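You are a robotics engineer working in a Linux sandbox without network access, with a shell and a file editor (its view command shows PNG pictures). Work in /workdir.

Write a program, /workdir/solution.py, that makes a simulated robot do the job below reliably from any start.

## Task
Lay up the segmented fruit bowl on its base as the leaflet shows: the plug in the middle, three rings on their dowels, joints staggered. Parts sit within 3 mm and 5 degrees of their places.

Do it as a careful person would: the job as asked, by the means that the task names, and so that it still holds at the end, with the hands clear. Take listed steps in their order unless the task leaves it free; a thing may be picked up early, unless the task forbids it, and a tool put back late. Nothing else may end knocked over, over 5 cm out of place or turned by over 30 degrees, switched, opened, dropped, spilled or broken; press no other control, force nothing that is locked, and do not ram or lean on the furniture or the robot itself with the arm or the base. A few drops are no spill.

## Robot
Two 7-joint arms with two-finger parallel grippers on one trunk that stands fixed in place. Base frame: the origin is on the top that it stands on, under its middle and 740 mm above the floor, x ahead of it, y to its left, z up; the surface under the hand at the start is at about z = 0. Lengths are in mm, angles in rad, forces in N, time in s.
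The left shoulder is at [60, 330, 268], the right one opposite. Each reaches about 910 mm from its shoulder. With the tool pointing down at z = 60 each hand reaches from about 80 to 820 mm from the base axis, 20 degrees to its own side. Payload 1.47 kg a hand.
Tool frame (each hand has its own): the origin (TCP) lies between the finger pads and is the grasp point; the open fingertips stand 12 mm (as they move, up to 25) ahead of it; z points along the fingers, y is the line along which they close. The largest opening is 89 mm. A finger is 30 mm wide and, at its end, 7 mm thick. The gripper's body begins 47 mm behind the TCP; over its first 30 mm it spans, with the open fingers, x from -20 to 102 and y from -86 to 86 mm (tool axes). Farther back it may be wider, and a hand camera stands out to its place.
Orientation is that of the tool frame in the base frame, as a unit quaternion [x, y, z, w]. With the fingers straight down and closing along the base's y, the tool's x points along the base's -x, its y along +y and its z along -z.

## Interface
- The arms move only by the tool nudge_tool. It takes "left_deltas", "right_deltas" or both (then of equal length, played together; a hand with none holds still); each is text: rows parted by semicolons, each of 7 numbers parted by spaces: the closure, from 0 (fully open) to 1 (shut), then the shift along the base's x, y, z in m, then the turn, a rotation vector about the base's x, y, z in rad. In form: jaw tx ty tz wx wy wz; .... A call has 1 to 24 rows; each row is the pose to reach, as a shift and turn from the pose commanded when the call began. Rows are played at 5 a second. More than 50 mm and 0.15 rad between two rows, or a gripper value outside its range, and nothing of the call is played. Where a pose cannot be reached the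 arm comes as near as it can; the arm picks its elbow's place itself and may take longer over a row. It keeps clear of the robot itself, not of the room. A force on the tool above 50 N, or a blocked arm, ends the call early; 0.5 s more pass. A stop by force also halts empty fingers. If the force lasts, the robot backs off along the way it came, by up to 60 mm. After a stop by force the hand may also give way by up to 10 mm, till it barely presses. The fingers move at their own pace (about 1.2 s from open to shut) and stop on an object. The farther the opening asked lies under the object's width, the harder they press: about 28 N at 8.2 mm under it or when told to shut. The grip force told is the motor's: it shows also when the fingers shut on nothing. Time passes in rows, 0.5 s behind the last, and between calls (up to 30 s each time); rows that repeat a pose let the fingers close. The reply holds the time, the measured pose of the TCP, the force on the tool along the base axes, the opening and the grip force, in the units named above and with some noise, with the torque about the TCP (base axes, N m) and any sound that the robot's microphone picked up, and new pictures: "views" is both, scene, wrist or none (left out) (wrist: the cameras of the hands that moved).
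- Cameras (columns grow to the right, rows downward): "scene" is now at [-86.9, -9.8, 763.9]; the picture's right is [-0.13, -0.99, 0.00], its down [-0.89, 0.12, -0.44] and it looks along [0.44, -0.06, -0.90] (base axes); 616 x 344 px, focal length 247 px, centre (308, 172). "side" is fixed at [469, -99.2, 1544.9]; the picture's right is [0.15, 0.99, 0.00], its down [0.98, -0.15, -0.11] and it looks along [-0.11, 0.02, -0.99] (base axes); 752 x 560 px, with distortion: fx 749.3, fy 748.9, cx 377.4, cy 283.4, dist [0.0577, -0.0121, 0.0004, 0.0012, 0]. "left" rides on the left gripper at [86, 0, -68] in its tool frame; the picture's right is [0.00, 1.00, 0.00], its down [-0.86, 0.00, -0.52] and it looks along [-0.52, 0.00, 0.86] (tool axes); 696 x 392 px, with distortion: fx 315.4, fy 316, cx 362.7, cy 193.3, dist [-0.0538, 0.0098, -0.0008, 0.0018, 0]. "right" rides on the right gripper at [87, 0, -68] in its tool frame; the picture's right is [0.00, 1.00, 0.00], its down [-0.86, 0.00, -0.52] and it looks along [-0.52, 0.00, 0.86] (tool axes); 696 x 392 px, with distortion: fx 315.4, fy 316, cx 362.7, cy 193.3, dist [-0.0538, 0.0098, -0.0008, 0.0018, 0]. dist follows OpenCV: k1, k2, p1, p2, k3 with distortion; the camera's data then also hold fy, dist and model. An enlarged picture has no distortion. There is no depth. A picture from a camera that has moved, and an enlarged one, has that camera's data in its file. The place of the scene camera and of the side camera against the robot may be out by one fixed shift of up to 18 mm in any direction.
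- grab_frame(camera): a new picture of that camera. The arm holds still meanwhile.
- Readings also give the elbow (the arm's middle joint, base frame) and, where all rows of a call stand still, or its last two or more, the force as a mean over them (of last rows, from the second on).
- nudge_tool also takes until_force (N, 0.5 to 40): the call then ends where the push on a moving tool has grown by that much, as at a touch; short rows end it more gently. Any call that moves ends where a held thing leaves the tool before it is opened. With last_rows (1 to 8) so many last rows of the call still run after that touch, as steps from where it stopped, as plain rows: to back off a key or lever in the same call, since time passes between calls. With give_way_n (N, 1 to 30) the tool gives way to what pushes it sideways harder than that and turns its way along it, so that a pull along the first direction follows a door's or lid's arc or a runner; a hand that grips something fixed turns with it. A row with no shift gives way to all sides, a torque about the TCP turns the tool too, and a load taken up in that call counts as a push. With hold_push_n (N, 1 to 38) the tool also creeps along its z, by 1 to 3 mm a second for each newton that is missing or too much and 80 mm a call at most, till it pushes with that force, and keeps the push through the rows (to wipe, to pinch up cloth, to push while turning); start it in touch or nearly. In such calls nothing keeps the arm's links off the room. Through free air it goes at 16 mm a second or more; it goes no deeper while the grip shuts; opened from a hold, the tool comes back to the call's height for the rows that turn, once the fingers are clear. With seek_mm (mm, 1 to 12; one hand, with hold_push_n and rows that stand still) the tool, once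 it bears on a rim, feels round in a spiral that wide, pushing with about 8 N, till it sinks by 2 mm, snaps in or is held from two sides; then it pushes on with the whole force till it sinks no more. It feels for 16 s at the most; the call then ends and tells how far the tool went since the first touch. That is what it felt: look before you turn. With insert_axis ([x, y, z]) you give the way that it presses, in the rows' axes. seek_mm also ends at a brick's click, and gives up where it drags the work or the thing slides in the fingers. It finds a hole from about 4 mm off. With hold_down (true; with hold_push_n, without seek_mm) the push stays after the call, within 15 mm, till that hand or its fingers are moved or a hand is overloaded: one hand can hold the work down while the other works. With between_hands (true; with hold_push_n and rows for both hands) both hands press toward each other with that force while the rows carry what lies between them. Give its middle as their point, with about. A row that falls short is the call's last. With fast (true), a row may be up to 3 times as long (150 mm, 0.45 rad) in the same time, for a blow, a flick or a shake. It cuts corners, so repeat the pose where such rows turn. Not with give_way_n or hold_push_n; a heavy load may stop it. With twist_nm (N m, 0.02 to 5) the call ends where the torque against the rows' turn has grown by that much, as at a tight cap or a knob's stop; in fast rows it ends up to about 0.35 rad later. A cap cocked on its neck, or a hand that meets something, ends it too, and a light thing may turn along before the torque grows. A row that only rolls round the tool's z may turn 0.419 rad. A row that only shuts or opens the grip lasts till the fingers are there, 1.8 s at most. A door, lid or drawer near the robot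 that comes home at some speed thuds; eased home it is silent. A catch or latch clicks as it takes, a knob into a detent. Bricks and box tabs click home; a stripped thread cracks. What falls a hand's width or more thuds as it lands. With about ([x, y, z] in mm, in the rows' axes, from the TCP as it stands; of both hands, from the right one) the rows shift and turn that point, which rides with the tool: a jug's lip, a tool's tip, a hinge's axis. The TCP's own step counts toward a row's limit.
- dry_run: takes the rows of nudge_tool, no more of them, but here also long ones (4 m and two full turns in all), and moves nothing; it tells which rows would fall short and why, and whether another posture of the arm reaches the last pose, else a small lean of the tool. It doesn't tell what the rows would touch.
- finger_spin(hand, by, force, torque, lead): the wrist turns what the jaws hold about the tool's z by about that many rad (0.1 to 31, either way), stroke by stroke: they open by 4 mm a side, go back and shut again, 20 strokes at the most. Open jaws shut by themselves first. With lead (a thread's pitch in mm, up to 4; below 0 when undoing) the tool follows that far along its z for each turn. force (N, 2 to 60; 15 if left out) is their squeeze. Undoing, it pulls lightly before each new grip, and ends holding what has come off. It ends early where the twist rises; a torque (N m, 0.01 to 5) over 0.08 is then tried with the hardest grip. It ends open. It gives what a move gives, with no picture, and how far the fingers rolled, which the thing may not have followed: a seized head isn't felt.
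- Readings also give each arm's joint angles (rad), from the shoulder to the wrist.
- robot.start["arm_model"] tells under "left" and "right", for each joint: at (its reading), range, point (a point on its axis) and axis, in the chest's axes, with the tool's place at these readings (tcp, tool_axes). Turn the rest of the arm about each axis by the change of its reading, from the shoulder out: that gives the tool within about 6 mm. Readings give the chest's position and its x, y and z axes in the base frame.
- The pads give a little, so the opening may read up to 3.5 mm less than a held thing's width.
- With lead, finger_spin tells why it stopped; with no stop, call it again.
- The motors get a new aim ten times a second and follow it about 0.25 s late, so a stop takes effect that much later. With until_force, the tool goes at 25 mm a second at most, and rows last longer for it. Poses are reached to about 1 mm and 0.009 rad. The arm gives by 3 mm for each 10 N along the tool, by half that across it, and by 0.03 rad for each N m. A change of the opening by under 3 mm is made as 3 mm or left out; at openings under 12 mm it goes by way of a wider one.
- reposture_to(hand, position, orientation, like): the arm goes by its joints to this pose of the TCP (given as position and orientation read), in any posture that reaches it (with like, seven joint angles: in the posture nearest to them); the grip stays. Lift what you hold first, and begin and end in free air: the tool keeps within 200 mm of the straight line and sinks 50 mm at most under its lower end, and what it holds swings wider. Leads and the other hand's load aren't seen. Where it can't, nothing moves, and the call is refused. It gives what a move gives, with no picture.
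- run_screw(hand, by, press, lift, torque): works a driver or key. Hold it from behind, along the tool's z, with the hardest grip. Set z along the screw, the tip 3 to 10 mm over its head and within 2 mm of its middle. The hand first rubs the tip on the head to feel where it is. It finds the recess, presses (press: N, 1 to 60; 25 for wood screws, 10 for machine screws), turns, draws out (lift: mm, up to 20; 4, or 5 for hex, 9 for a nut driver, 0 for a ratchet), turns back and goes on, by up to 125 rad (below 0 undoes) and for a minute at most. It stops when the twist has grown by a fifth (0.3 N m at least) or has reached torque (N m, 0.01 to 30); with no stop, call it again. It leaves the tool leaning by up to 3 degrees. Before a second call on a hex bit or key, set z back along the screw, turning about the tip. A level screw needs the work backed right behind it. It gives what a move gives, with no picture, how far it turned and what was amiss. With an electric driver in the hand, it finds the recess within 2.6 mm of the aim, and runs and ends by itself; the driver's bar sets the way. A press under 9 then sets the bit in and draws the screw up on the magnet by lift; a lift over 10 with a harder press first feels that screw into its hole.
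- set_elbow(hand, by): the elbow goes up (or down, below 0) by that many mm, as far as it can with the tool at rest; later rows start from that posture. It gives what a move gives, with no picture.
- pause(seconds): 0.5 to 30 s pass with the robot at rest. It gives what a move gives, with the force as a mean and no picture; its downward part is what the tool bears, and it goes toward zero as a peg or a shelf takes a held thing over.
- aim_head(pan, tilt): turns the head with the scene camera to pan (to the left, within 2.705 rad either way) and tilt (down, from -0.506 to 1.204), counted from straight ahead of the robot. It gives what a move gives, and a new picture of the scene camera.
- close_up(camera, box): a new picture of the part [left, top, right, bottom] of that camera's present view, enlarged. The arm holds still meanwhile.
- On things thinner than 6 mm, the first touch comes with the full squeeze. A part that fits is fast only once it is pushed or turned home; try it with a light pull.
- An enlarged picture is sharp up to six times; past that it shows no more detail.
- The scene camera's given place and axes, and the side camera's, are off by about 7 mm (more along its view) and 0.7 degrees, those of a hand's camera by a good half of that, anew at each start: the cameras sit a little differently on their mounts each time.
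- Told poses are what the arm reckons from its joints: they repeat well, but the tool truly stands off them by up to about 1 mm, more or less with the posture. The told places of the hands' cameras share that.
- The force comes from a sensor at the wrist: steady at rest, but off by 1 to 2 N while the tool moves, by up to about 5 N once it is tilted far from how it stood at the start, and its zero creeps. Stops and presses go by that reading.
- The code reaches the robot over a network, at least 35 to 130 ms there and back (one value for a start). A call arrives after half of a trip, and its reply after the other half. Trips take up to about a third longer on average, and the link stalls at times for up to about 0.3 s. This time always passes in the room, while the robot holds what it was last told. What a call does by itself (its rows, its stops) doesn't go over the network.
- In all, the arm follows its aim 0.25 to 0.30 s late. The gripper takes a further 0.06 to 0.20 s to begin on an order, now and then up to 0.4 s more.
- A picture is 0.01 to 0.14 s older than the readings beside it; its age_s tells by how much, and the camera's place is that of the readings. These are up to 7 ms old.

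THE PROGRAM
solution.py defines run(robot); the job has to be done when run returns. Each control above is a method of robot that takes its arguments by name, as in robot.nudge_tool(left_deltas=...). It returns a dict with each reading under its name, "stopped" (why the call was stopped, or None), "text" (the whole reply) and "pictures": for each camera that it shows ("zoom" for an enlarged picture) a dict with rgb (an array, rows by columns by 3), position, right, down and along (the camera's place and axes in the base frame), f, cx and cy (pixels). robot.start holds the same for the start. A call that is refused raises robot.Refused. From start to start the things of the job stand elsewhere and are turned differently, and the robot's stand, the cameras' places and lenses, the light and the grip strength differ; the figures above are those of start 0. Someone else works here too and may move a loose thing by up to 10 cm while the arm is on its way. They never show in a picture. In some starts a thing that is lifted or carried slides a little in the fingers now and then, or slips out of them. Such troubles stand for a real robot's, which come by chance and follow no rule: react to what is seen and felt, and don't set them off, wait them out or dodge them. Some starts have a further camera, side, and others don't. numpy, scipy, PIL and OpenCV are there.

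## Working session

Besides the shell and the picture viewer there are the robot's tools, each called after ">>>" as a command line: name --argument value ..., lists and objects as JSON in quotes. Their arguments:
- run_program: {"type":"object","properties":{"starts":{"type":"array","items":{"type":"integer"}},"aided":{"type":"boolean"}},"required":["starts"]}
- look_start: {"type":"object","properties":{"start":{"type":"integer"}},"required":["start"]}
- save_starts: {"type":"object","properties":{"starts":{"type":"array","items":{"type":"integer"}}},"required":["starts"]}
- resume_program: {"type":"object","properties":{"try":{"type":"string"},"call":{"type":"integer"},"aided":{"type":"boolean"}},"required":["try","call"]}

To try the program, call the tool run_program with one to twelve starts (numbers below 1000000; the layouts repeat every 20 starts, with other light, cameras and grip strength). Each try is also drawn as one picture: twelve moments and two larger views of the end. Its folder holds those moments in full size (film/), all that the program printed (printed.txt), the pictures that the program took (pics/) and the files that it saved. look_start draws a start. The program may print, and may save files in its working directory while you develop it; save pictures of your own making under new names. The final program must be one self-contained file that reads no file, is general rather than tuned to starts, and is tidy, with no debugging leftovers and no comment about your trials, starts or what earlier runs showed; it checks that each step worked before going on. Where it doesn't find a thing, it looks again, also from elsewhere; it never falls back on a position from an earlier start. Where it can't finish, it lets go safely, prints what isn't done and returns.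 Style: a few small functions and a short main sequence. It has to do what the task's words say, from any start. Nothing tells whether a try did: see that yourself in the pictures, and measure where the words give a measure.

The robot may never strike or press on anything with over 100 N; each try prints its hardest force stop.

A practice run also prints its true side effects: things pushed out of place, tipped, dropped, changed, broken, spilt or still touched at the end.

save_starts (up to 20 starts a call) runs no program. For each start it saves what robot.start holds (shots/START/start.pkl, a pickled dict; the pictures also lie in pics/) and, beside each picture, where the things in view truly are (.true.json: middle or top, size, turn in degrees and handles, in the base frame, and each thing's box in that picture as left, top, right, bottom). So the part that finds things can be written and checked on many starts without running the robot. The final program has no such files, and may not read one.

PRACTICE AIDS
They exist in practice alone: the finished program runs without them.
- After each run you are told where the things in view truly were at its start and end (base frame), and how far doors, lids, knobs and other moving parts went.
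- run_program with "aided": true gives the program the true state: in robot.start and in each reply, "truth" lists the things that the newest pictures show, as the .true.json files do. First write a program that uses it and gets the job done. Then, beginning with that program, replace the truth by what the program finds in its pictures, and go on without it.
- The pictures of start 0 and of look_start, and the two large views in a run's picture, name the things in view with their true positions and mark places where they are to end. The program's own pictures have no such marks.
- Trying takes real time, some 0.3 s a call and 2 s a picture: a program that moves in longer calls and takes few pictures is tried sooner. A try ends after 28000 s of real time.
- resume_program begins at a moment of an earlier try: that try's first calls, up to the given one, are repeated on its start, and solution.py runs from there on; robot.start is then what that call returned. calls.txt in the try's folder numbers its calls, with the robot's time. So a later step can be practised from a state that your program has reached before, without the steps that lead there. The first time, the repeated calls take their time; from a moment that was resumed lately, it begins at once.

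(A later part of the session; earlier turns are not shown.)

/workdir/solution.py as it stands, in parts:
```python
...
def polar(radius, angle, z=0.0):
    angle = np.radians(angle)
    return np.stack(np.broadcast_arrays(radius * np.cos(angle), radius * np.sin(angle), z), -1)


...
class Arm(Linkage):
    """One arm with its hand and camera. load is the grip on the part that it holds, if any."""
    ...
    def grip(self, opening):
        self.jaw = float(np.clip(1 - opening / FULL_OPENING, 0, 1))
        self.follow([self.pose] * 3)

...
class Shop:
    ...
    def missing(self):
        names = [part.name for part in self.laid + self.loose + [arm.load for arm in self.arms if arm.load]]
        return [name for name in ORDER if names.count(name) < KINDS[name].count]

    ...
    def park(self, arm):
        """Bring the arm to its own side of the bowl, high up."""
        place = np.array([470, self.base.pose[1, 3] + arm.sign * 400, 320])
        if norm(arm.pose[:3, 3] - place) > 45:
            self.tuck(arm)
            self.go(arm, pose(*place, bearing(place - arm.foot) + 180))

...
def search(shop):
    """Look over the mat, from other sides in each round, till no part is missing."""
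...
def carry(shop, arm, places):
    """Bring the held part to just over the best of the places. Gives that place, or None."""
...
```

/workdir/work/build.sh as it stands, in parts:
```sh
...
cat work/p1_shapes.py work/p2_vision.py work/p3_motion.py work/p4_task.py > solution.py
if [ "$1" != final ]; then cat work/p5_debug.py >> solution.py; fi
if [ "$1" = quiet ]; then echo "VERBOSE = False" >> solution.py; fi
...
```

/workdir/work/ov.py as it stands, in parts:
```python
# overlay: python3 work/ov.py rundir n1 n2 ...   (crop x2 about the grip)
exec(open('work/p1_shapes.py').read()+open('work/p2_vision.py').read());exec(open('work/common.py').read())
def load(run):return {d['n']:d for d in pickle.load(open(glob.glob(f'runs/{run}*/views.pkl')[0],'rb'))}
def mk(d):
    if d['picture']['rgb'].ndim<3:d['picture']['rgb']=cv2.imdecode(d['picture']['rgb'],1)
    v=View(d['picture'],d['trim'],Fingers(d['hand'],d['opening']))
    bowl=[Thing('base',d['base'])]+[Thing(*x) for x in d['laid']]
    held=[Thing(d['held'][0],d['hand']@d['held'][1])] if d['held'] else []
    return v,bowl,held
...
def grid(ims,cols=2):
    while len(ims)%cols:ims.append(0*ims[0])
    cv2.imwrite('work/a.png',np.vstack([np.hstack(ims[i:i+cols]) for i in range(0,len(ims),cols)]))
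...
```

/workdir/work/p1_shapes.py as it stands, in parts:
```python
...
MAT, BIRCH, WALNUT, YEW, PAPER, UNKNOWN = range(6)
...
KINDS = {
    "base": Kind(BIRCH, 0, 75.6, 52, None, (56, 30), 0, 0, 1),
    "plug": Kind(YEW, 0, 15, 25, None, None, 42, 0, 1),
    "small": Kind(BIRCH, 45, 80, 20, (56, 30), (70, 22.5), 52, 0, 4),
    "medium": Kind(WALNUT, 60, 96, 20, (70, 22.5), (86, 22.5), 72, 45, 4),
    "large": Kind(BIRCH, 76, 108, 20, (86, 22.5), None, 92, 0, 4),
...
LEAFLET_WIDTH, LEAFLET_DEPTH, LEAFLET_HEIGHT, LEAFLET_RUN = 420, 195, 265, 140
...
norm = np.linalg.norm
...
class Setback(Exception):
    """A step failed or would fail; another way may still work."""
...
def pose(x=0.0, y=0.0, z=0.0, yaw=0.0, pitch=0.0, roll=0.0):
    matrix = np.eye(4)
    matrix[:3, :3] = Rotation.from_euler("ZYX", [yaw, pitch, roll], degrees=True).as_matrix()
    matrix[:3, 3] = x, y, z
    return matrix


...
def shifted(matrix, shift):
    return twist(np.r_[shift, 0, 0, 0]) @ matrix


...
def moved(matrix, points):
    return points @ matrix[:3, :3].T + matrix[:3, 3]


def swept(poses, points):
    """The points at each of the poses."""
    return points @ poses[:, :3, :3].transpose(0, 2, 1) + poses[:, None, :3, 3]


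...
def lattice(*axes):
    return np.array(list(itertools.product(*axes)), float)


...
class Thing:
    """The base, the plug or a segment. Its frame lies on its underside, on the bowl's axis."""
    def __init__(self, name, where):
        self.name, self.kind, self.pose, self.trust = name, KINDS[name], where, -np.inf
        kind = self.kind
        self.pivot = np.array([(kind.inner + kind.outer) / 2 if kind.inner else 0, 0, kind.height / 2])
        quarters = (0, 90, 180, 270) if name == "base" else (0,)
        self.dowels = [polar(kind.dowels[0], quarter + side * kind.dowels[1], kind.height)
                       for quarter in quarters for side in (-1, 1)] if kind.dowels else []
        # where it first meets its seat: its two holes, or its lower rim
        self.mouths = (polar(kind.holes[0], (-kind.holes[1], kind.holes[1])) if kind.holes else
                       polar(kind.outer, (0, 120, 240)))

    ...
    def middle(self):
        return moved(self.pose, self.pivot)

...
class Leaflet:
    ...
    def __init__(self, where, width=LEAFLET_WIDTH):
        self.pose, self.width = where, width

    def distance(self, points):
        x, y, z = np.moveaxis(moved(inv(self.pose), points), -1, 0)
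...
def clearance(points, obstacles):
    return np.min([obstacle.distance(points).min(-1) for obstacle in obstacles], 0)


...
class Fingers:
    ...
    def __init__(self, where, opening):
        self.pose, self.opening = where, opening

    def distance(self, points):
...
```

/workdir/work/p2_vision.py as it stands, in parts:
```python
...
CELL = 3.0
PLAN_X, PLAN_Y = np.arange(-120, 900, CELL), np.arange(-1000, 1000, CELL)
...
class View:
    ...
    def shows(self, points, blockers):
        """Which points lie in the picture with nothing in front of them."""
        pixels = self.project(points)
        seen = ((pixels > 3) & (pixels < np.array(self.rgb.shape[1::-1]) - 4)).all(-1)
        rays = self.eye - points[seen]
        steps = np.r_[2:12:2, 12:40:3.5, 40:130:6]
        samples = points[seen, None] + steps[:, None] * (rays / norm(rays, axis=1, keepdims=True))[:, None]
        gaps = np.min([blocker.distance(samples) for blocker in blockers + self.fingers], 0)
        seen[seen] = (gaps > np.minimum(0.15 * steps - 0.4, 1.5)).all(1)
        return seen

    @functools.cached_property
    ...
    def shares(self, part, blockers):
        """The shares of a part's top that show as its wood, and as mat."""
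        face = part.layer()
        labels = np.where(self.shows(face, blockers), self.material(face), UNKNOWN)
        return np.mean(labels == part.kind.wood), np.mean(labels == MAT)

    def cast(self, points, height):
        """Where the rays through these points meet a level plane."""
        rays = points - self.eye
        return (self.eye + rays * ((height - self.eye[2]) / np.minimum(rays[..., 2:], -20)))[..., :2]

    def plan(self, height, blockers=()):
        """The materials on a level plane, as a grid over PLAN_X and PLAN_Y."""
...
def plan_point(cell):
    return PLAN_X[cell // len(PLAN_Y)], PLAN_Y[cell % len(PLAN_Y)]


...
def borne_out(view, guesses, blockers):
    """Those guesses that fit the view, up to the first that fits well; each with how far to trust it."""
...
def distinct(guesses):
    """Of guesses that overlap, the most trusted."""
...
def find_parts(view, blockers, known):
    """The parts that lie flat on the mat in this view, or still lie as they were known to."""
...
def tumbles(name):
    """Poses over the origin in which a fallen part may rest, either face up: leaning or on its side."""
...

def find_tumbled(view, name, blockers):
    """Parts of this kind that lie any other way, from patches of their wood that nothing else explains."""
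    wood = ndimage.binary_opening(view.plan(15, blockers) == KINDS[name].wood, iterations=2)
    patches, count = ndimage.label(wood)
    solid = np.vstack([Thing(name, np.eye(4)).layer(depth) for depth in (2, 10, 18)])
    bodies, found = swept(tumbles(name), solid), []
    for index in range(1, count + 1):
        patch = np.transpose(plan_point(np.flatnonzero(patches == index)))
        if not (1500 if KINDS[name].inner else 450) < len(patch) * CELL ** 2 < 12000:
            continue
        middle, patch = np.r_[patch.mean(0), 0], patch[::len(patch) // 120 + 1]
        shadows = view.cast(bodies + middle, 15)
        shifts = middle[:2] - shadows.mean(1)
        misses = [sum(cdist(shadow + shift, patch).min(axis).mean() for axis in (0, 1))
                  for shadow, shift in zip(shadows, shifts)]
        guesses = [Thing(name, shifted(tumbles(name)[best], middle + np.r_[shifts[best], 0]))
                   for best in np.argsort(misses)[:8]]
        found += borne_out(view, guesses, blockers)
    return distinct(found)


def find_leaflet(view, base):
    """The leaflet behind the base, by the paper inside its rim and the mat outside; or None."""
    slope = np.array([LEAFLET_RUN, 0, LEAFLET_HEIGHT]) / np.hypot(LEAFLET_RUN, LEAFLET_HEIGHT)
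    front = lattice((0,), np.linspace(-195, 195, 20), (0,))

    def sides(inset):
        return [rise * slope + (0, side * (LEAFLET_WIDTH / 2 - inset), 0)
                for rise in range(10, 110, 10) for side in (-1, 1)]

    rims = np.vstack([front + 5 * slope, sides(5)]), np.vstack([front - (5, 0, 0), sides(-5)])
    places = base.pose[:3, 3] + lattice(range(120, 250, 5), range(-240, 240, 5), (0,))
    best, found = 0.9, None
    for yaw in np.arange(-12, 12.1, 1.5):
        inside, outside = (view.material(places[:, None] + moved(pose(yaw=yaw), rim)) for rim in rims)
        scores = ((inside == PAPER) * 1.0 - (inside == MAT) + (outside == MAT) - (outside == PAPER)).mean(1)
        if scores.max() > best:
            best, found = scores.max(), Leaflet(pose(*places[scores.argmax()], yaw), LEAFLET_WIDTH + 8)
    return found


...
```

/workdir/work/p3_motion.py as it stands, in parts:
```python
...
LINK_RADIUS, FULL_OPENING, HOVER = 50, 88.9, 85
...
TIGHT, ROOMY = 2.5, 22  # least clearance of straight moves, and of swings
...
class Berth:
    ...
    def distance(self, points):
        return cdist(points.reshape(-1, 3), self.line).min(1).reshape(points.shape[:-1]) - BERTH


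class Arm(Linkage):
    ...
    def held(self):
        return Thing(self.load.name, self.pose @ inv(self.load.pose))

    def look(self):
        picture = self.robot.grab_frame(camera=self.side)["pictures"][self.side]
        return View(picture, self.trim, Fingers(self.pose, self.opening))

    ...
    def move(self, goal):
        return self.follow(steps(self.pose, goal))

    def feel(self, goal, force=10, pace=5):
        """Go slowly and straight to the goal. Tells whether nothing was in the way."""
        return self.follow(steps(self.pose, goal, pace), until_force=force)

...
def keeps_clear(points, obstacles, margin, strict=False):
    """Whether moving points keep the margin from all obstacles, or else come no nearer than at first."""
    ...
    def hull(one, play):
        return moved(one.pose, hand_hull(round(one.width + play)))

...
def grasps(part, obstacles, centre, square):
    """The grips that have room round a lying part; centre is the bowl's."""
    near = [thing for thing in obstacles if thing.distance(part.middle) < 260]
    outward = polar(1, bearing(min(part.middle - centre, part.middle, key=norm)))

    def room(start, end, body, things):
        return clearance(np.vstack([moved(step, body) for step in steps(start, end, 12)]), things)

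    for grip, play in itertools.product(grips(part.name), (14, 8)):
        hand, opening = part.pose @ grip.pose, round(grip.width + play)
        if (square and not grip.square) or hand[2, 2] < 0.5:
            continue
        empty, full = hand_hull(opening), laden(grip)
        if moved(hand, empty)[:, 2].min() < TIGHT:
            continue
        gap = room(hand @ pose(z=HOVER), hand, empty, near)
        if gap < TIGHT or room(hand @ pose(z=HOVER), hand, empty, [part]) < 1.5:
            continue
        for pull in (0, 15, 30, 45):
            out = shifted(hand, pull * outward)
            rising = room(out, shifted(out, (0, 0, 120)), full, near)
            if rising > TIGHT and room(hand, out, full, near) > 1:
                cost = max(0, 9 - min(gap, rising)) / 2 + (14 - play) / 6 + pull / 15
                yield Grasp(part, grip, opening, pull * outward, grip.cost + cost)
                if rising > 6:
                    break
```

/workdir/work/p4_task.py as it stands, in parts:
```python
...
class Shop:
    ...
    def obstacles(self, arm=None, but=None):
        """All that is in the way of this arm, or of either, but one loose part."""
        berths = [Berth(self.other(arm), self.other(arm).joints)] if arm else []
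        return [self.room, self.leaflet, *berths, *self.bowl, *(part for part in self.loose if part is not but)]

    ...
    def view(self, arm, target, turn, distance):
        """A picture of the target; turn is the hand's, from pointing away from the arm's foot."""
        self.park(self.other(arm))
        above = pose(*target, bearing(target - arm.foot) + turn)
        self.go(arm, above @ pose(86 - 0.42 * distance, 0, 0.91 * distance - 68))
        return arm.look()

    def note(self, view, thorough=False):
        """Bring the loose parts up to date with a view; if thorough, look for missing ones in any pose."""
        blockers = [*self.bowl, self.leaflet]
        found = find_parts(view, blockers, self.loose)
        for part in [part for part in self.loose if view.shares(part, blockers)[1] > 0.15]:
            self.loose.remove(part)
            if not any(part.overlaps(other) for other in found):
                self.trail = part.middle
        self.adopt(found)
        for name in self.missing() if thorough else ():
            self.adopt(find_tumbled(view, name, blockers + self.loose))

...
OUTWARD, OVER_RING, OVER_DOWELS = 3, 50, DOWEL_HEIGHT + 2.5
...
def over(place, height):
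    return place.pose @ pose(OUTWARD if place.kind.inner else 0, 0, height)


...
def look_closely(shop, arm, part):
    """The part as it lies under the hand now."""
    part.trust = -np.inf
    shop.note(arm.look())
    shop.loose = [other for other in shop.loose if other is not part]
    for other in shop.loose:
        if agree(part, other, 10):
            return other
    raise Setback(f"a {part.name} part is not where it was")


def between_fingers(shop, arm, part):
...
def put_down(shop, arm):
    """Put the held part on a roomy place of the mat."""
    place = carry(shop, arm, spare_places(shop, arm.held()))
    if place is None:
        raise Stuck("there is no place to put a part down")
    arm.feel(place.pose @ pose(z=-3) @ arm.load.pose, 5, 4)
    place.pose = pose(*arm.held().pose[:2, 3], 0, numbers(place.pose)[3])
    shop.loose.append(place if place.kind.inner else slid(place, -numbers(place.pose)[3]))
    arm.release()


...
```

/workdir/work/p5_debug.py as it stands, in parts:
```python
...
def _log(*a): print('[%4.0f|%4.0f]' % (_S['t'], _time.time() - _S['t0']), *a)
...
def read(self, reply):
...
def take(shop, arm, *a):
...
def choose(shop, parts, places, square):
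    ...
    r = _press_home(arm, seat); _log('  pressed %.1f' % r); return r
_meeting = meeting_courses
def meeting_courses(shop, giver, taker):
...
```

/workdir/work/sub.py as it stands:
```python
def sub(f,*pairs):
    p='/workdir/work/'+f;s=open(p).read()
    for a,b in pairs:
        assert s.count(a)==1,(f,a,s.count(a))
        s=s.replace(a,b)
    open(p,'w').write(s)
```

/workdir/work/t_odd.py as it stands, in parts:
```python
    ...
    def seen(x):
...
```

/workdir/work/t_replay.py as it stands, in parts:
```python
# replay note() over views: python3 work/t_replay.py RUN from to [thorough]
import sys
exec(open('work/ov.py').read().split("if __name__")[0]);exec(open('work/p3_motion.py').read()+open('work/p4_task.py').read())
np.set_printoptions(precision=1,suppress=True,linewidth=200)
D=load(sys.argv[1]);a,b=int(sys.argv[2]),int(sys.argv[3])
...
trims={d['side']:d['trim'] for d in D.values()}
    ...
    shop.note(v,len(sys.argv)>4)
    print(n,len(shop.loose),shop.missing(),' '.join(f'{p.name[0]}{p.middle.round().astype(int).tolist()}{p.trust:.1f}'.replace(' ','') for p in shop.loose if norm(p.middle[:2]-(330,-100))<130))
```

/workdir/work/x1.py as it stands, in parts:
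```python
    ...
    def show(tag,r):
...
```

```bash
cd /workdir && cat > work/x.py <<'E'
import sys
sys.argv=['x','031_start51','1','14']
exec(open('work/t_replay.py').read().replace("    print(n,len","    0 and print(n,len"))
d=D[15];d['trim']=trims[d['side']];v,bowl,held=mk(d)
L=[p for p in shop.loose if norm(p.middle[:2]-(341,-120))<10][0]
print(v.shares(L,[shop.base,shop.leaflet]))
print([ (p.name,p.middle,p.trust) for p in find_parts(v,[shop.base,shop.leaflet],shop.loose)])
pal=np.array([(0,120,0),(80,200,255),(40,40,120),(0,100,255),(255,255,255),(0,0,0)],np.uint8)
grid([show(v,[(shop.loose,(255,0,0))],(0,0,696,392),1),pal[v.materials]])
E
python3 work/x.py
```

```text
(np.float64(0.2777777777777778), np.float64(0.2222222222222222))
[('medium', array([327.1,   4.9,  10. ]), np.float64(1.4001188795162616)), ('large', array([160.3,  49.5,  10. ]), np.float64(1.3944899004596876)), ('small', array([ 454. , -145.5,   10. ]), np.float64(1.3145001950643755)), ('medium', array([ 135.7, -179.9,   10. ]), np.float64(1.2445649594888628))]
```

View /workdir/work/a.png

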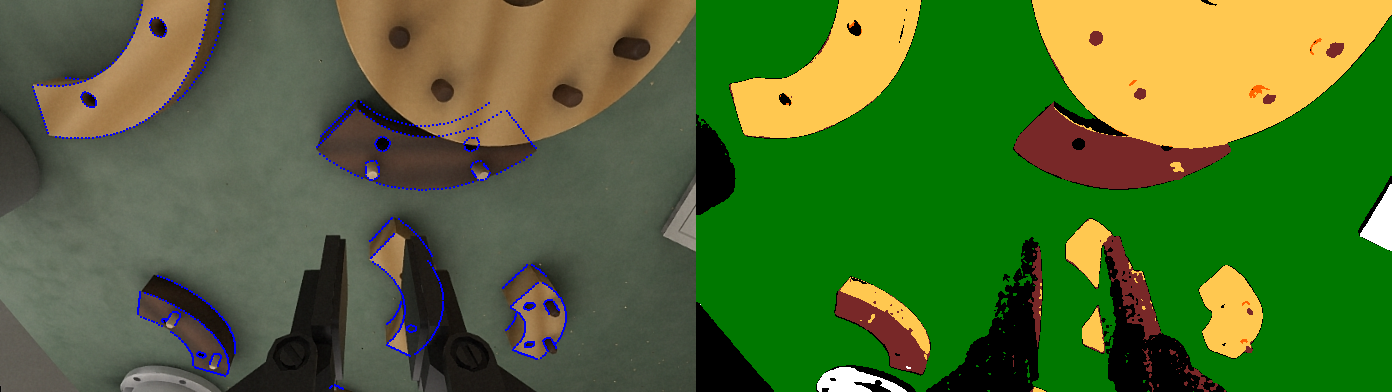

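```bash
cd /workdir && rm -rf work_bak3 && mkdir work_bak3 && cp work/p[1-5]*.py work_bak3/ && cat work/t_odd.py && grep -l "note.*(\x27" runs/*/printed.txt 2>/dev/null; grep -H "note .*array" runs/*/printed.txt | cut -c1-170 | head -30; du -sh runs; df -h /workdir | tail -1
```

```text
exec(open('work/ov.py').read().split("if __name__")[0])
np.set_printoptions(precision=0,suppress=True,linewidth=200)
D=load(sys.argv[1]);known=[]
for n in range(int(sys.argv[2]),int(sys.argv[3])):
    if D[n]['held']:continue
    v,bowl,_=mk(D[n]);B=bowl+[Leaflet(D[n]['leaflet'],428)];t=time.time()
    parts=find_parts(v,B,[]);t1=time.time()
    odd=distinct([p for name in sys.argv[4:] for p in find_tumbled(v,name,B+parts)])
    def seen(x):
        return v.shows(np.array([x+(0,0,28)],float),B)[0]
    vis=''.join(c for c,x in (('U',np.array([448,-104,0])),('S',np.array([141,-221,0]))) if seen(x))
    print(n,len(parts),vis,'%.1f %.1f'%(t1-t,time.time()-t1),' | '.join('%s %s up%s x%s t%.2f'%(p.name[0],p.middle,np.degrees(np.arccos(p.pose[2,2])).round(),np.degrees(np.arcsin(p.pose[2,0])).round(),p.trust) for p in odd))
runs/020_start5/printed.txt:[ 473|  10]  note  5 missing ['small', 'medium', 'large'] [('small', array([ 440., -102.,   19.]), 137)]
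runs/020_start5/printed.txt:[ 473|  12]  note  8 missing ['small', 'medium'] [('small', array([ 440., -102.,   19.]), 137)]
runs/020_start5/printed.txt:[ 473|  14]  note  9 missing ['small'] [('small', array([ 440., -102.,   19.]), 137)]
runs/020_start5/printed.txt:[ 473|  15]  note  10 missing [] [('small', array([ 440., -102.,   19.]), 137), ('small', array([ 135., -223.,   18.]), 91)]
runs/021_start5/printed.txt:[ 473|   9]  note  5 missing ['small', 'medium', 'large'] [('small', array([ 440., -102.,   19.]), 137)]
runs/021_start5/printed.txt:[ 473|  12]  note  8 missing ['small', 'medium'] [('small', array([ 440., -102.,   19.]), 137)]
runs/021_start5/printed.txt:[ 473|  14]  note  9 missing ['small'] [('small', array([ 440., -102.,   19.]), 137)]
runs/021_start5/printed.txt:[ 473|  15]  note  10 missing [] [('small', array([ 440., -102.,   19.]), 137), ('small', array([ 135., -223.,   18.]), 91)]
runs/021_start5/printed.txt:[ 559|  98]  note 4 10 missing [] [('small', array([ 136., -224.,   18.]), 90)]
runs/031_start45/printed.txt:[ 143| 232]  note 19 12 missing [] [('small', array([415., -23.,  18.]), 91)]
runs/031_start47/printed.txt:[ 264| 350]  note 35 10 missing [] [('small', array([ 331., -285.,   18.]), 91)]
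3.4G	runs
/dev/vda        252G  5.1G   77G   7% /
```

```bash
cd /workdir && python3 - <<'E'
exec(open('/workdir/work/sub.py').read())
sub('p1_shapes.py',
('''        self.pose, self.width = where, width
''','''        self.pose, self.width = where, width
        self.middle, self.wood = moved(where, np.array([LEAFLET_RUN / 2, 0, LEAFLET_HEIGHT / 3])), PAPER
'''),
('''        self.pose, self.opening = where, opening
''','''        self.pose, self.opening, self.middle = where, opening, where[:3, 3]
'''),
('''        kind = self.kind
        self.pivot =''','''        kind, self.wood = self.kind, self.kind.wood
        self.pivot ='''))
sub('p2_vision.py',
('''        rays = self.eye - points[seen]
        steps = np.r_[2:12:2, 12:40:3.5, 40:130:6]
        samples = points[seen, None] + steps[:, None] * (rays / norm(rays, axis=1, keepdims=True))[:, None]
        gaps = np.min([blocker.distance(samples) for blocker in blockers + self.fingers], 0)
        seen[seen] = (gaps > np.minimum(0.15 * steps - 0.4, 1.5)).all(1)
        return seen
''','''        rays = (self.eye - points) / norm(self.eye - points, axis=1, keepdims=True)
        for blocker in blockers + self.fingers:
            nearest = ((blocker.middle - points[seen]) * rays[seen]).sum(1, keepdims=True)
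            lengths = np.maximum(nearest - 80, 0) + np.r_[2:12:2, 12:40:3.5, 40:150:6]
            gaps = blocker.distance(points[seen, None] + lengths[..., None] * rays[seen, None])
            seen[seen] = (gaps > np.minimum(0.15 * lengths - 0.4, 1.5)).all(1)
        return seen
'''),
('np.mean(labels == part.kind.wood)','np.mean(labels == part.wood)'))
s=open('work/p2_vision.py').read()
a=s.index('def find_tumbled');b=s.index('def find_leaflet')
s=s[:a]+'''def covering(view, name, evidence, middle):
    """Parts resting about this middle, in each pose of a fallen one, that cover the most evidence in a plan."""
    shape = Thing(name, np.eye(4))
    solid = lattice(*[np.arange(-78, 79, 2.6)] * 2, np.arange(1, 25, 2.6)) + shape.pivot * (1, 1, 0)
    solid, centre = solid[shape.distance(solid) < 0], view.cast(middle, 15)
    window = cv2.getRectSubPix(evidence, (100, 100), ((centre - (PLAN_X[0], PLAN_Y[0])) / CELL)[::-1])
    found = []
    for tumble in tumbles(name):
        where, stamp = shifted(tumble, middle - (0, 0, 15)), np.zeros((72, 72), np.float32)
        stamp[tuple(np.int32(np.clip((view.cast(moved(where, solid), 15) - centre) / CELL + 36, 0, 71)).T)] = 1
        _, score, _, cell = cv2.minMaxLoc(cv2.matchTemplate(window, stamp, cv2.TM_CCORR))
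        place = view.cast(np.r_[centre + CELL * (np.array(cell[::-1]) - 14), 15], middle[2])
        found.append((score, shifted(where, np.r_[place - middle[:2], 0])))
    return [Thing(name, where) for _, where in sorted(found, key=lambda guess: -guess[0])[:8]]


def find_tumbled(view, name, blockers):
    """Parts of this kind that lie any other way, or on something, from patches of wood that nothing explains."""
    labels = view.plan(15, [blocker for blocker in blockers if blocker.wood in (KINDS[name].wood, PAPER)])
    wood, found = labels == KINDS[name].wood, []
    patches, count = ndimage.label(ndimage.binary_opening(wood, iterations=2))
    for index, height in itertools.product(range(1, count + 1), (15, 35, 70, 95)):
        patch = np.transpose(plan_point(np.flatnonzero(patches == index)))
        middle = np.r_[view.cast(np.r_[patch.mean(0), 15], height), height]
        borne = height == 15 or clearance(middle[None] - (0, 0, 15), blockers) < 2500 / height
        if borne and (900 if KINDS[name].inner else 450) < len(patch) * CELL ** 2 < 14000:
            found += borne_out(view, covering(view, name, np.float32(wood) - (labels == MAT), middle), blockers)
    return distinct(found)


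'''+s[b:]
open('work/p2_vision.py','w').write(s)
sub('p3_motion.py',
('''    def room(start, end, body, things):
        return clearance(np.vstack([moved(step, body) for step in steps(start, end, 12)]), things)
''','''    def way(body, *poses):
        return swept(np.array([poses[0], *(step for ends in zip(poses, poses[1:]) for step in steps(*ends, 12))]), body)
'''),
('''        gap = room(hand @ pose(z=HOVER), hand, empty, near)
        if gap < TIGHT or room(hand @ pose(z=HOVER), hand, empty, [part]) < 1.5:
            continue
''','''        approach = np.vstack(way(empty, hand @ pose(z=HOVER), hand))
        gap = clearance(approach, near)
        if gap < TIGHT or clearance(approach, [part]) < 1.5:
            continue
'''),
('''            rising = room(out, shifted(out, (0, 0, 120)), full, near)
            if rising > TIGHT and room(hand, out, full, near) > 1:
''','''            lift = way(full, hand, out, shifted(out, (0, 0, 119)))
            if keeps_clear(lift, near, TIGHT):
                rising = clearance(np.vstack(lift[-10:]), near)
'''))
sub('p4_task.py',
('''        blockers = [*self.bowl, self.leaflet]
''','''        blockers = [*self.bowl, self.leaflet, *(arm.held() for arm in self.arms if arm.load)]
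'''),
('''    """Put the held part on a roomy place of the mat."""''','''    """Put the held part on a roomy place of the mat, once that is seen and felt to be free."""'''),
('''    arm.feel(place.pose @ pose(z=-3) @ arm.load.pose, 5, 4)
''','''    shop.note(arm.look())
    if clearance(place.hull(), shop.obstacles()) < 15:
        raise Setback("a place on the mat is no longer free")
    arm.feel(place.pose @ pose(z=-3) @ arm.load.pose, 5, 4)
    if arm.held().pose[2, 3] > 13:
        arm.move(over(place, OVER_RING) @ arm.load.pose)
        raise Setback("something lies on a place that looked free")
'''))
E
python3 work/t_replay.py 031_start51 13 15; time python3 work/t_odd.py 031_start51 17 30 medium
```

```text
13 5 ['plug', 'small', 'medium', 'large'] l[342,-120,10]0.4
14 8 ['plug', 'small', 'medium'] l[342,-120,10]0.4
15 10 ['plug', 'small'] l[342,-120,10]0.4 m[327,5,10]1.4
17 6 US 1.3 2.3 m [ 298. -102.   26.] up15.0 x-2.0 t0.91
18 5 US 1.3 2.1 m [ 298. -102.   26.] up14.0 x-1.0 t0.80
19 4 US 1.2 2.2 m [ 298. -102.   27.] up15.0 x-2.0 t0.88
20 3 S 0.7 1.7 m [ 298. -103.   27.] up15.0 x-0.0 t0.55
21 7  1.7 0.0 
22 6 S 1.9 2.3 
23 6 U 1.3 0.0 
24 5 US 1.0 7.0 m [ 298. -102.   26.] up14.0 x-1.0 t1.12
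25 4 US 1.0 2.1 m [ 298. -101.   26.] up14.0 x-0.0 t0.60
26 4 S 1.0 1.2 
27 3 S 1.2 0.5 m [ 298. -103.   28.] up16.0 x-1.0 t0.92
28 5  1.0 0.0 
29 3  1.2 4.4 m [364. 297.  10.] up0.0 x-0.0 t0.97 | m [181. 580.  11.] up1.0 x0.0 t0.94
real	0m42.284s
user	0m41.728s
sys	0m0.557s
```

```bash
cd /workdir && python3 - <<'E'
exec(open('/workdir/work/sub.py').read())
sub('p2_vision.py',("clearance(middle[None] - (0, 0, 15), blockers) < 2500 / height","clearance(middle[None] - (0, 0, 15), blockers) < 45"))
sub('p5_debug.py',("_meeting = meeting_courses","""_release = Arm.release
def release(self, *a):
    if self.load and 3 < self.held().pose[2, 3] < 35: _log('   released at', self.held().pose[2, 3].round(1))
    _release(self, *a)
Arm.release = release
_meeting = meeting_courses"""))
E
cat > work/x5.py <<'E'

# test: drop parts onto other parts, then do the job
def drop_on(shop, rng, height):
    segs = [p for p in shop.loose if p.kind.inner and p.flat and 200 < p.middle[0] < 520 and abs(p.middle[1] - shop.base.middle[1]) < 430]
    for _ in range(12):
        a, b = (segs[i] for i in rng.choice(len(segs), 2, replace=False))
        mid = (b.middle if height < 50 else shop.base.middle + polar(rng.uniform(20, 70), rng.uniform(0, 360))) * (1, 1, 0) + np.r_[rng.uniform(-18, 18, 2), height]
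        places = [Thing(a.name, pose(*mid, rng.uniform(0, 360)) @ pose(-a.pivot[0])) for _ in range(4)]
        for arm in shop.arms: shop.park(arm)
        c = choose(shop, [a], places, True)
        if not c: continue
        try:
            take(shop, *c); arm = c[0]
            place = carry(shop, arm, places)
            arm.move(shifted(arm.pose, (0, 0, -rng.uniform(0, 35))))
            _log('DROP', a.name, 'on', b.name if height < 50 else 'bowl', mid.round()); shop.trail = mid * (1, 1, 0)
            arm.load = None; arm.grip(70); arm.move(shifted(arm.pose, (0, 0, 55)))
        except Setback as s: print(s)
        search(shop)
        _log('AFTER', shop.missing(), [(p.name, p.middle.round().tolist()) for p in shop.loose if norm((p.middle - mid)[:2]) < 110])
        return
_gb2 = get_bearings
def get_bearings(shop):
    _gb2(shop); rng = np.random.default_rng(int(shop.loose[0].middle[0] * 100))
    for _ in range(3): drop_on(shop, rng, 35)
E
cat work/p[1-5]*.py work/x5.py > solution.py
```

```text
(no output)
```

>>> run_program --starts '[0,1,2,4,6,9]'

```text
start 0: the program ran to its end; ended at 874 s after 604 calls; force stops 0; side effects: none; picture: runs/032_start0/film.png
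truly, at the start (base frame, mm): yew plug middle [212.0, -213.0, 13.0], turned -13.0 degrees; small birch segment middle [213.0, 23.0, 16.0], turned -59.0 degrees; small birch segment middle [272.0, 319.0, 16.0], turned -22.0 degrees; small birch segment middle [211.0, -404.0, 16.0], turned 179.0 degrees; small birch segment middle [552.0, -357.0, 16.0], turned 79.0 degrees; medium walnut segment middle [204.0, 180.0, 16.0], turned -117.0 degrees; medium walnut segment middle [449.0, -62.0, 16.0], turned 172.0 degrees; medium walnut segment middle [426.0, -226.0, 16.0], turned 120.0 degrees; medium walnut segment middle [558.0, -482.0, 16.0], turned 168.0 degrees; large birch segment middle [587.0, 196.0, 10.0], turned -110.0 degrees; large birch segment middle [493.0, 383.0, 10.0], turned -88.0 degrees; large birch segment middle [52.0, -179.0, 10.0], turned 23.0 degrees; large birch segment middle [397.0, -442.0, 10.0], turned 177.0 degrees; bowl leaflet middle [629.0, -93.0, 133.0], turned -90.0 degrees
truly, at the end (base frame, mm): yew plug middle [350.0, -93.0, 55.0], turned -13.0 degrees; small birch segment middle [351.0, -37.0, 68.0], turned 90.0 degrees; small birch segment middle [294.0, -93.0, 68.0], turned 180.0 degrees; small birch segment middle [350.0, -148.0, 68.0], turned -90.0 degrees; small birch segment middle [406.0, -93.0, 68.0], turned 0.0 degrees; medium walnut segment middle [301.0, -141.0, 88.0], turned -135.0 degrees; medium walnut segment middle [302.0, -43.0, 88.0], turned 135.0 degrees; medium walnut segment middle [399.0, -141.0, 88.0], turned -46.0 degrees; medium walnut segment middle [399.0, -44.0, 88.0], turned 45.0 degrees; large birch segment middle [431.0, -93.0, 102.0], turned 0.0 degrees; large birch segment middle [269.0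, -92.0, 102.0], turned 179.0 degrees; large birch segment middle [351.0, -12.0, 102.0], turned 90.0 degrees; large birch segment middle [350.0, -173.0, 102.0], turned -90.0 degrees; rack leaflet middle [322.0, 641.0, 133.0], turned 180.0 degrees
                                                                                                                                                                                                                                                                                                                                                                                                                                                                                                                                                                                                                                                                                                                                                                                                                                                                                                                                                                                                                                                                                                                                                                                                                                                                                                                                                                                                                                                                                                                                                                                                                                                                                                                                                                                                                                                                                                                                                                                                                                                                                                                                                                                                                                         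                                                                                                                                                                                                                                                                                                 
[ 874| 945] end: laid 13 picks 21 gap 4 leaf right 284.3

start 1: the program ran to its end; ended at 890 s after 626 calls; force stops 0; side effects: none; picture: runs/032_start1/film.png
truly, at the start (base frame, mm): yew plug middle [249.0, -18.0, 13.0], turned 73.0 degrees; small birch segment middle [97.0, 31.0, 16.0], turned -15.0 degrees; small birch segment middle [396.0, 213.0, 16.0], turned -10.0 degrees; small birch segment middle [271.0, -488.0, 16.0], turned 93.0 degrees; small birch segment middle [362.0, -383.0, 16.0], turned -129.0 degrees; medium walnut segment middle [296.0, 203.0, 16.0], turned 1.0 degrees; medium walnut segment middle [447.0, 15.0, 16.0], turned -8.0 degrees; medium walnut segment middle [168.0, -170.0, 16.0], turned 137.0 degrees; medium walnut segment middle [430.0, -556.0, 16.0], turned -116.0 degrees; large birch segment middle [334.0, -20.0, 10.0], turned 19.0 degrees; large birch segment middle [585.0, 175.0, 10.0], turned -119.0 degrees; large birch segment middle [206.0, -392.0, 10.0], turned 106.0 degrees; large birch segment middle [188.0, -686.0, 10.0], turned -20.0 degrees; bowl leaflet middle [609.0, -243.0, 133.0], turned -86.0 degrees
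truly, at the end (base frame, mm): yew plug middle [350.0, -193.0, 55.0], turned 113.0 degrees; small birch segment middle [350.0, -137.0, 68.0], turned 90.0 degrees; small birch segment middle [406.0, -193.0, 68.0], turned 0.0 degrees; small birch segment middle [294.0, -193.0, 68.0], turned -180.0 degrees; small birch segment middle [350.0, -249.0, 68.0], turned -90.0 degrees; medium walnut segment middle [301.0, -144.0, 88.0], turned 135.0 degrees; medium walnut segment middle [302.0, -242.0, 88.0], turned -135.0 degrees; medium walnut segment middle [399.0, -144.0, 88.0], turned 45.0 degrees; medium walnut segment middle [400.0, -242.0, 88.0], turned -45.0 degrees; large birch segment middle [351.0, -274.0, 102.0], turned -90.0 degrees; large birch segment middle [270.0, -193.0, 102.0], turned -179.0 degrees; large birch segment middle [431.0, -193.0, 102.0], turned 0.0 degrees; large birch segment middle [351.0, -112.0, 102.0], turned 90.0 degrees; bowl leaflet middle [609.0, -243.0, 133.0], turned -86.0 degrees; rack leaflet middle [322.0, 541.0, 133.0], turned 180.0 degrees
                                                                                                                                                                                                                                                                                                                                                                                                                                                                                                                                                                                                                                                                                                                                                                                                                                                                                                                                                                                                                                                                                                                                                                                                                                                                                                                                                     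                                                                                                                                                                                                                                                                                                                                                                                                                                                                                                                                                                                                                                                                                                                                                                                                                                                                                                                                                                                                                                                                                                                                                                                      
[ 890| 979] end: laid 13 picks 21 gap 7 room left 355.4

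start 2: the program ran to its end; ended at 850 s after 606 calls; force stops 0; side effects: none; picture: runs/032_start2/film.png
truly, at the start (base frame, mm): yew plug middle [159.0, 149.0, 13.0], turned 7.0 degrees; small birch segment middle [260.0, 295.0, 16.0], turned 10.0 degrees; small birch segment middle [396.0, 452.0, 16.0], turned -2.0 degrees; small birch segment middle [174.0, -202.0, 16.0], turned -129.0 degrees; small birch segment middle [584.0, -183.0, 16.0], turned 101.0 degrees; medium walnut segment middle [190.0, 496.0, 16.0], turned 127.0 degrees; medium walnut segment middle [386.0, 267.0, 16.0], turned -65.0 degrees; medium walnut segment middle [384.0, -32.0, 16.0], turned -33.0 degrees; medium walnut segment middle [534.0, -278.0, 16.0], turned 83.0 degrees; large birch segment middle [607.0, 425.0, 10.0], turned -166.0 degrees; large birch segment middle [493.0, 431.0, 10.0], turned -2.0 degrees; large birch segment middle [145.0, 5.0, 10.0], turned 12.0 degrees; large birch segment middle [367.0, -289.0, 10.0], turned 1.0 degrees; bowl leaflet middle [622.0, 93.0, 133.0], turned -89.0 degrees
truly, at the end (base frame, mm): yew plug middle [350.0, 107.0, 55.0], turned 167.0 degrees; small birch segment middle [350.0, 51.0, 68.0], turned -90.0 degrees; small birch segment middle [294.0, 107.0, 68.0], turned 180.0 degrees; small birch segment middle [406.0, 107.0, 68.0], turned 0.0 degrees; small birch segment middle [350.0, 163.0, 68.0], turned 90.0 degrees; medium walnut segment middle [399.0, 58.0, 88.0], turned -45.0 degrees; medium walnut segment middle [302.0, 156.0, 88.0], turned 135.0 degrees; medium walnut segment middle [301.0, 58.0, 88.0], turned -135.0 degrees; medium walnut segment middle [399.0, 156.0, 88.0], turned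 45.0 degrees; large birch segment middle [350.0, 188.0, 102.0], turned 90.0 degrees; large birch segment middle [269.0, 107.0, 102.0], turned 179.0 degrees; large birch segment middle [431.0, 107.0, 102.0], turned 0.0 degrees; large birch segment middle [350.0, 27.0, 102.0], turned -90.0 degrees; rack leaflet middle [322.0, 841.0, 133.0], turned 180.0 degrees
                                                                                                                                                                                                                                                                                                                                                                                                                                                                                                                                                                                                                                                                                                                                                                                                                                                                                                                                                                                                                                                                                                                                                                                                                                                                                                                                                                                                                                                                                                                                                                                                                                                                                                                                                                                                                                                                                                                                                                                                                                                                                                                     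                                                                                                                                                                                                                                                                                                                                                                                                                     
[ 850| 914] end: laid 13 picks 20 gap 5 room right 505.0

start 4: the program ran to its end; ended at 938 s after 616 calls; force stops 0; side effects: none; picture: runs/032_start4/film.png
truly, at the start (base frame, mm): yew plug middle [193.0, 127.0, 13.0], turned -116.0 degrees; small birch segment middle [69.0, 194.0, 16.0], turned 121.0 degrees; small birch segment middle [332.0, 359.0, 16.0], turned -13.0 degrees; small birch segment middle [201.0, -327.0, 16.0], turned 21.0 degrees; small birch segment middle [420.0, -10.0, 16.0], turned 14.0 degrees; medium walnut segment middle [181.0, 450.0, 16.0], turned 70.0 degrees; medium walnut segment middle [421.0, 196.0, 16.0], turned 12.0 degrees; medium walnut segment middle [86.0, -149.0, 16.0], turned 115.0 degrees; medium walnut segment middle [525.0, -319.0, 16.0], turned -91.0 degrees; large birch segment middle [310.0, 197.0, 10.0], turned -15.0 degrees; large birch segment middle [480.0, 403.0, 10.0], turned 135.0 degrees; large birch segment middle [243.0, -97.0, 10.0], turned -177.0 degrees; large birch segment middle [316.0, -345.0, 10.0], turned -7.0 degrees; bowl leaflet middle [577.0, 47.0, 133.0], turned -91.0 degrees
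truly, at the end (base frame, mm): yew plug middle [300.0, 57.0, 55.0], turned 43.0 degrees; small birch segment middle [301.0, 1.0, 68.0], turned -89.0 degrees; small birch segment middle [244.0, 57.0, 68.0], turned -179.0 degrees; small birch segment middle [300.0, 113.0, 68.0], turned 90.0 degrees; small birch segment middle [356.0, 57.0, 68.0], turned 0.0 degrees; medium walnut segment middle [252.0, 7.0, 88.0], turned -134.0 degrees; medium walnut segment middle [350.0, 8.0, 88.0], turned -44.0 degrees; medium walnut segment middle [251.0, 106.0, 88.0], turned 135.0 degrees; medium walnut segment middle [349.0, 106.0, 88.0], turned 45.0 degrees; large birch segment middle [300.0, 138.0, 102.0], turned 91.0 degrees; large birch segment middle [219.0, 56.0, 102.0], turned -180.0 degrees; large birch segment middle [301.0, -24.0, 102.0], turned -89.0 degrees; large birch segment middle [381.0, 57.0, 102.0], turned 0.0 degrees
                                                                                                                                                                                                                                                                                                                                                                                                                                                                                                                                                                                                                                                                                                                                                                                                                                                                                                                                                                                                                                                                                                                                                                                                                                                                                                                                                                                                                                                                                                                 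                                                                                                                                                                                                                                                                                                                                                                                                                                                                                                                                                                                                                                                                                                                                                                                                                                                                                                                                                                                                                         
[ 938|1009] end: laid 13 picks 23 gap 2 room right 507.9

start 6: the program ran to its end; ended at 729 s after 545 calls; force stops 0; side effects: none; picture: runs/032_start6/film.png
truly, at the start (base frame, mm): yew plug middle [249.0, 47.0, 13.0], turned -70.0 degrees; small birch segment middle [199.0, 431.0, 16.0], turned -76.0 degrees; small birch segment middle [344.0, 469.0, 16.0], turned 75.0 degrees; small birch segment middle [239.0, -223.0, 16.0], turned 39.0 degrees; small birch segment middle [472.0, -26.0, 16.0], turned 10.0 degrees; medium walnut segment middle [281.0, 574.0, 16.0], turned -90.0 degrees; medium walnut segment middle [209.0, 161.0, 16.0], turned -84.0 degrees; medium walnut segment middle [371.0, -47.0, 16.0], turned -10.0 degrees; medium walnut segment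 middle [555.0, -326.0, 16.0], turned 159.0 degrees; large birch segment middle [366.0, 302.0, 10.0], turned 9.0 degrees; large birch segment middle [449.0, 459.0, 10.0], turned 1.0 degrees; large birch segment middle [235.0, -17.0, 10.0], turned -88.0 degrees; large birch segment middle [421.0, -298.0, 10.0], turned 162.0 degrees; bowl leaflet middle [630.0, 83.0, 133.0], turned -91.0 degrees
truly, at the end (base frame, mm): yew plug middle [350.0, 107.0, 55.0], turned -31.0 degrees; small birch segment middle [350.0, 163.0, 68.0], turned 90.0 degrees; small birch segment middle [294.0, 107.0, 68.0], turned 180.0 degrees; small birch segment middle [350.0, 51.0, 68.0], turned -90.0 degrees; small birch segment middle [406.0, 107.0, 68.0], turned 0.0 degrees; medium walnut segment middle [302.0, 156.0, 88.0], turned 135.0 degrees; medium walnut segment middle [399.0, 58.0, 88.0], turned -45.0 degrees; medium walnut segment middle [399.0, 156.0, 88.0], turned 45.0 degrees; medium walnut segment middle [301.0, 58.0, 88.0], turned -135.0 degrees; large birch segment middle [350.0, 26.0, 102.0], turned -90.0 degrees; large birch segment middle [269.0, 107.0, 102.0], turned 179.0 degrees; large birch segment middle [431.0, 107.0, 102.0], turned 0.0 degrees; large birch segment middle [350.0, 188.0, 102.0], turned 90.0 degrees; rack leaflet middle [322.0, 841.0, 133.0], turned 180.0 degrees
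                                                                                                                                                                                                                                                                                                                                                                                                                                                                                                                                                                                                                                                                                                                                                                                                                                                                                                                                                                                                                                                                                                                                                                                                                                                                                                                                                                                                                                                                                                                                                                                                                                                                                                                                                                                                                                                                                                                                                                                                                                                                                                                                                                                                                                                                                                                                                                                                                                                                                                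                                          
[ 729| 816] end: laid 13 picks 17 gap 4 room right 604.2

start 9: the program ran to its end; ended at 462 s after 275 calls; force stops 0; side effects: none; picture: runs/032_start9/film.png
truly, at the start (base frame, mm): yew plug middle [168.0, 97.0, 13.0], turned -1.0 degrees; small birch segment middle [463.0, 73.0, 16.0], turned -10.0 degrees; small birch segment middle [296.0, 414.0, 16.0], turned 18.0 degrees; small birch segment middle [215.0, -307.0, 16.0], turned 86.0 degrees; small birch segment middle [476.0, -189.0, 16.0], turned 11.0 degrees; medium walnut segment middle [280.0, 228.0, 16.0], turned -179.0 degrees; medium walnut segment middle [60.0, 192.0, 16.0], turned -173.0 degrees; medium walnut segment middle [322.0, -118.0, 16.0], turned 100.0 degrees; medium walnut segment middle [426.0, -347.0, 16.0], turned -100.0 degrees; large birch segment middle [362.0, 212.0, 10.0], turned 0.0 degrees; large birch segment middle [457.0, 252.0, 10.0], turned -7.0 degrees; large birch segment middle [134.0, -154.0, 10.0], turned 139.0 degrees; large birch segment middle [351.0, -486.0, 10.0], turned -168.0 degrees; bowl leaflet middle [629.0, 7.0, 133.0], turned -90.0 degrees
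truly, at the end (base frame, mm): yew plug middle [350.0, 7.0, 55.0], turned 119.0 degrees; small birch segment middle [515.0, -185.0, 28.0], turned -170.0 degrees; small birch segment middle [294.0, 7.0, 68.0], turned -180.0 degrees; small birch segment middle [406.0, 7.0, 68.0], turned 0.0 degrees; small birch segment middle [475.0, -189.0, 16.0], turned 11.0 degrees; medium walnut segment middle [280.0, 227.0, 16.0], turned -179.0 degrees; medium walnut segment middle [60.0, 192.0, 16.0], turned -173.0 degrees; medium walnut segment middle [292.0, -233.0, 16.0], turned 0.0 degrees; medium walnut segment middle [426.0, -347.0, 16.0], turned -100.0 degrees; large birch segment middle [245.0, 226.0, 28.0], turned -95.0 degrees; large birch segment middle [457.0, 252.0, 10.0], turned -7.0 degrees; large birch segment middle [134.0, -154.0, 10.0], turned 139.0 degrees; large birch segment middle [351.0, -486.0, 10.0], turned -168.0 degrees; rack leaflet middle [322.0, 741.0, 133.0], turned 180.0 degrees
                                                                                                                                                                                                                                                                                                                                                                                                                                                                                                                                                                                                                                                                                                                                                                                                                                                                                                                                                                                                                                                                                                                                                                                                                                                                                                                                                                                                                                     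                                                                                                                                                                                                                                                                                                                                                                                                                                                                                                                                                                                                                                                                                                                                                                                                                                                                                                                                                                                                                                                                                                      
[ 462| 493] end: laid 3 picks 7 gap 23 room right 193.7
```

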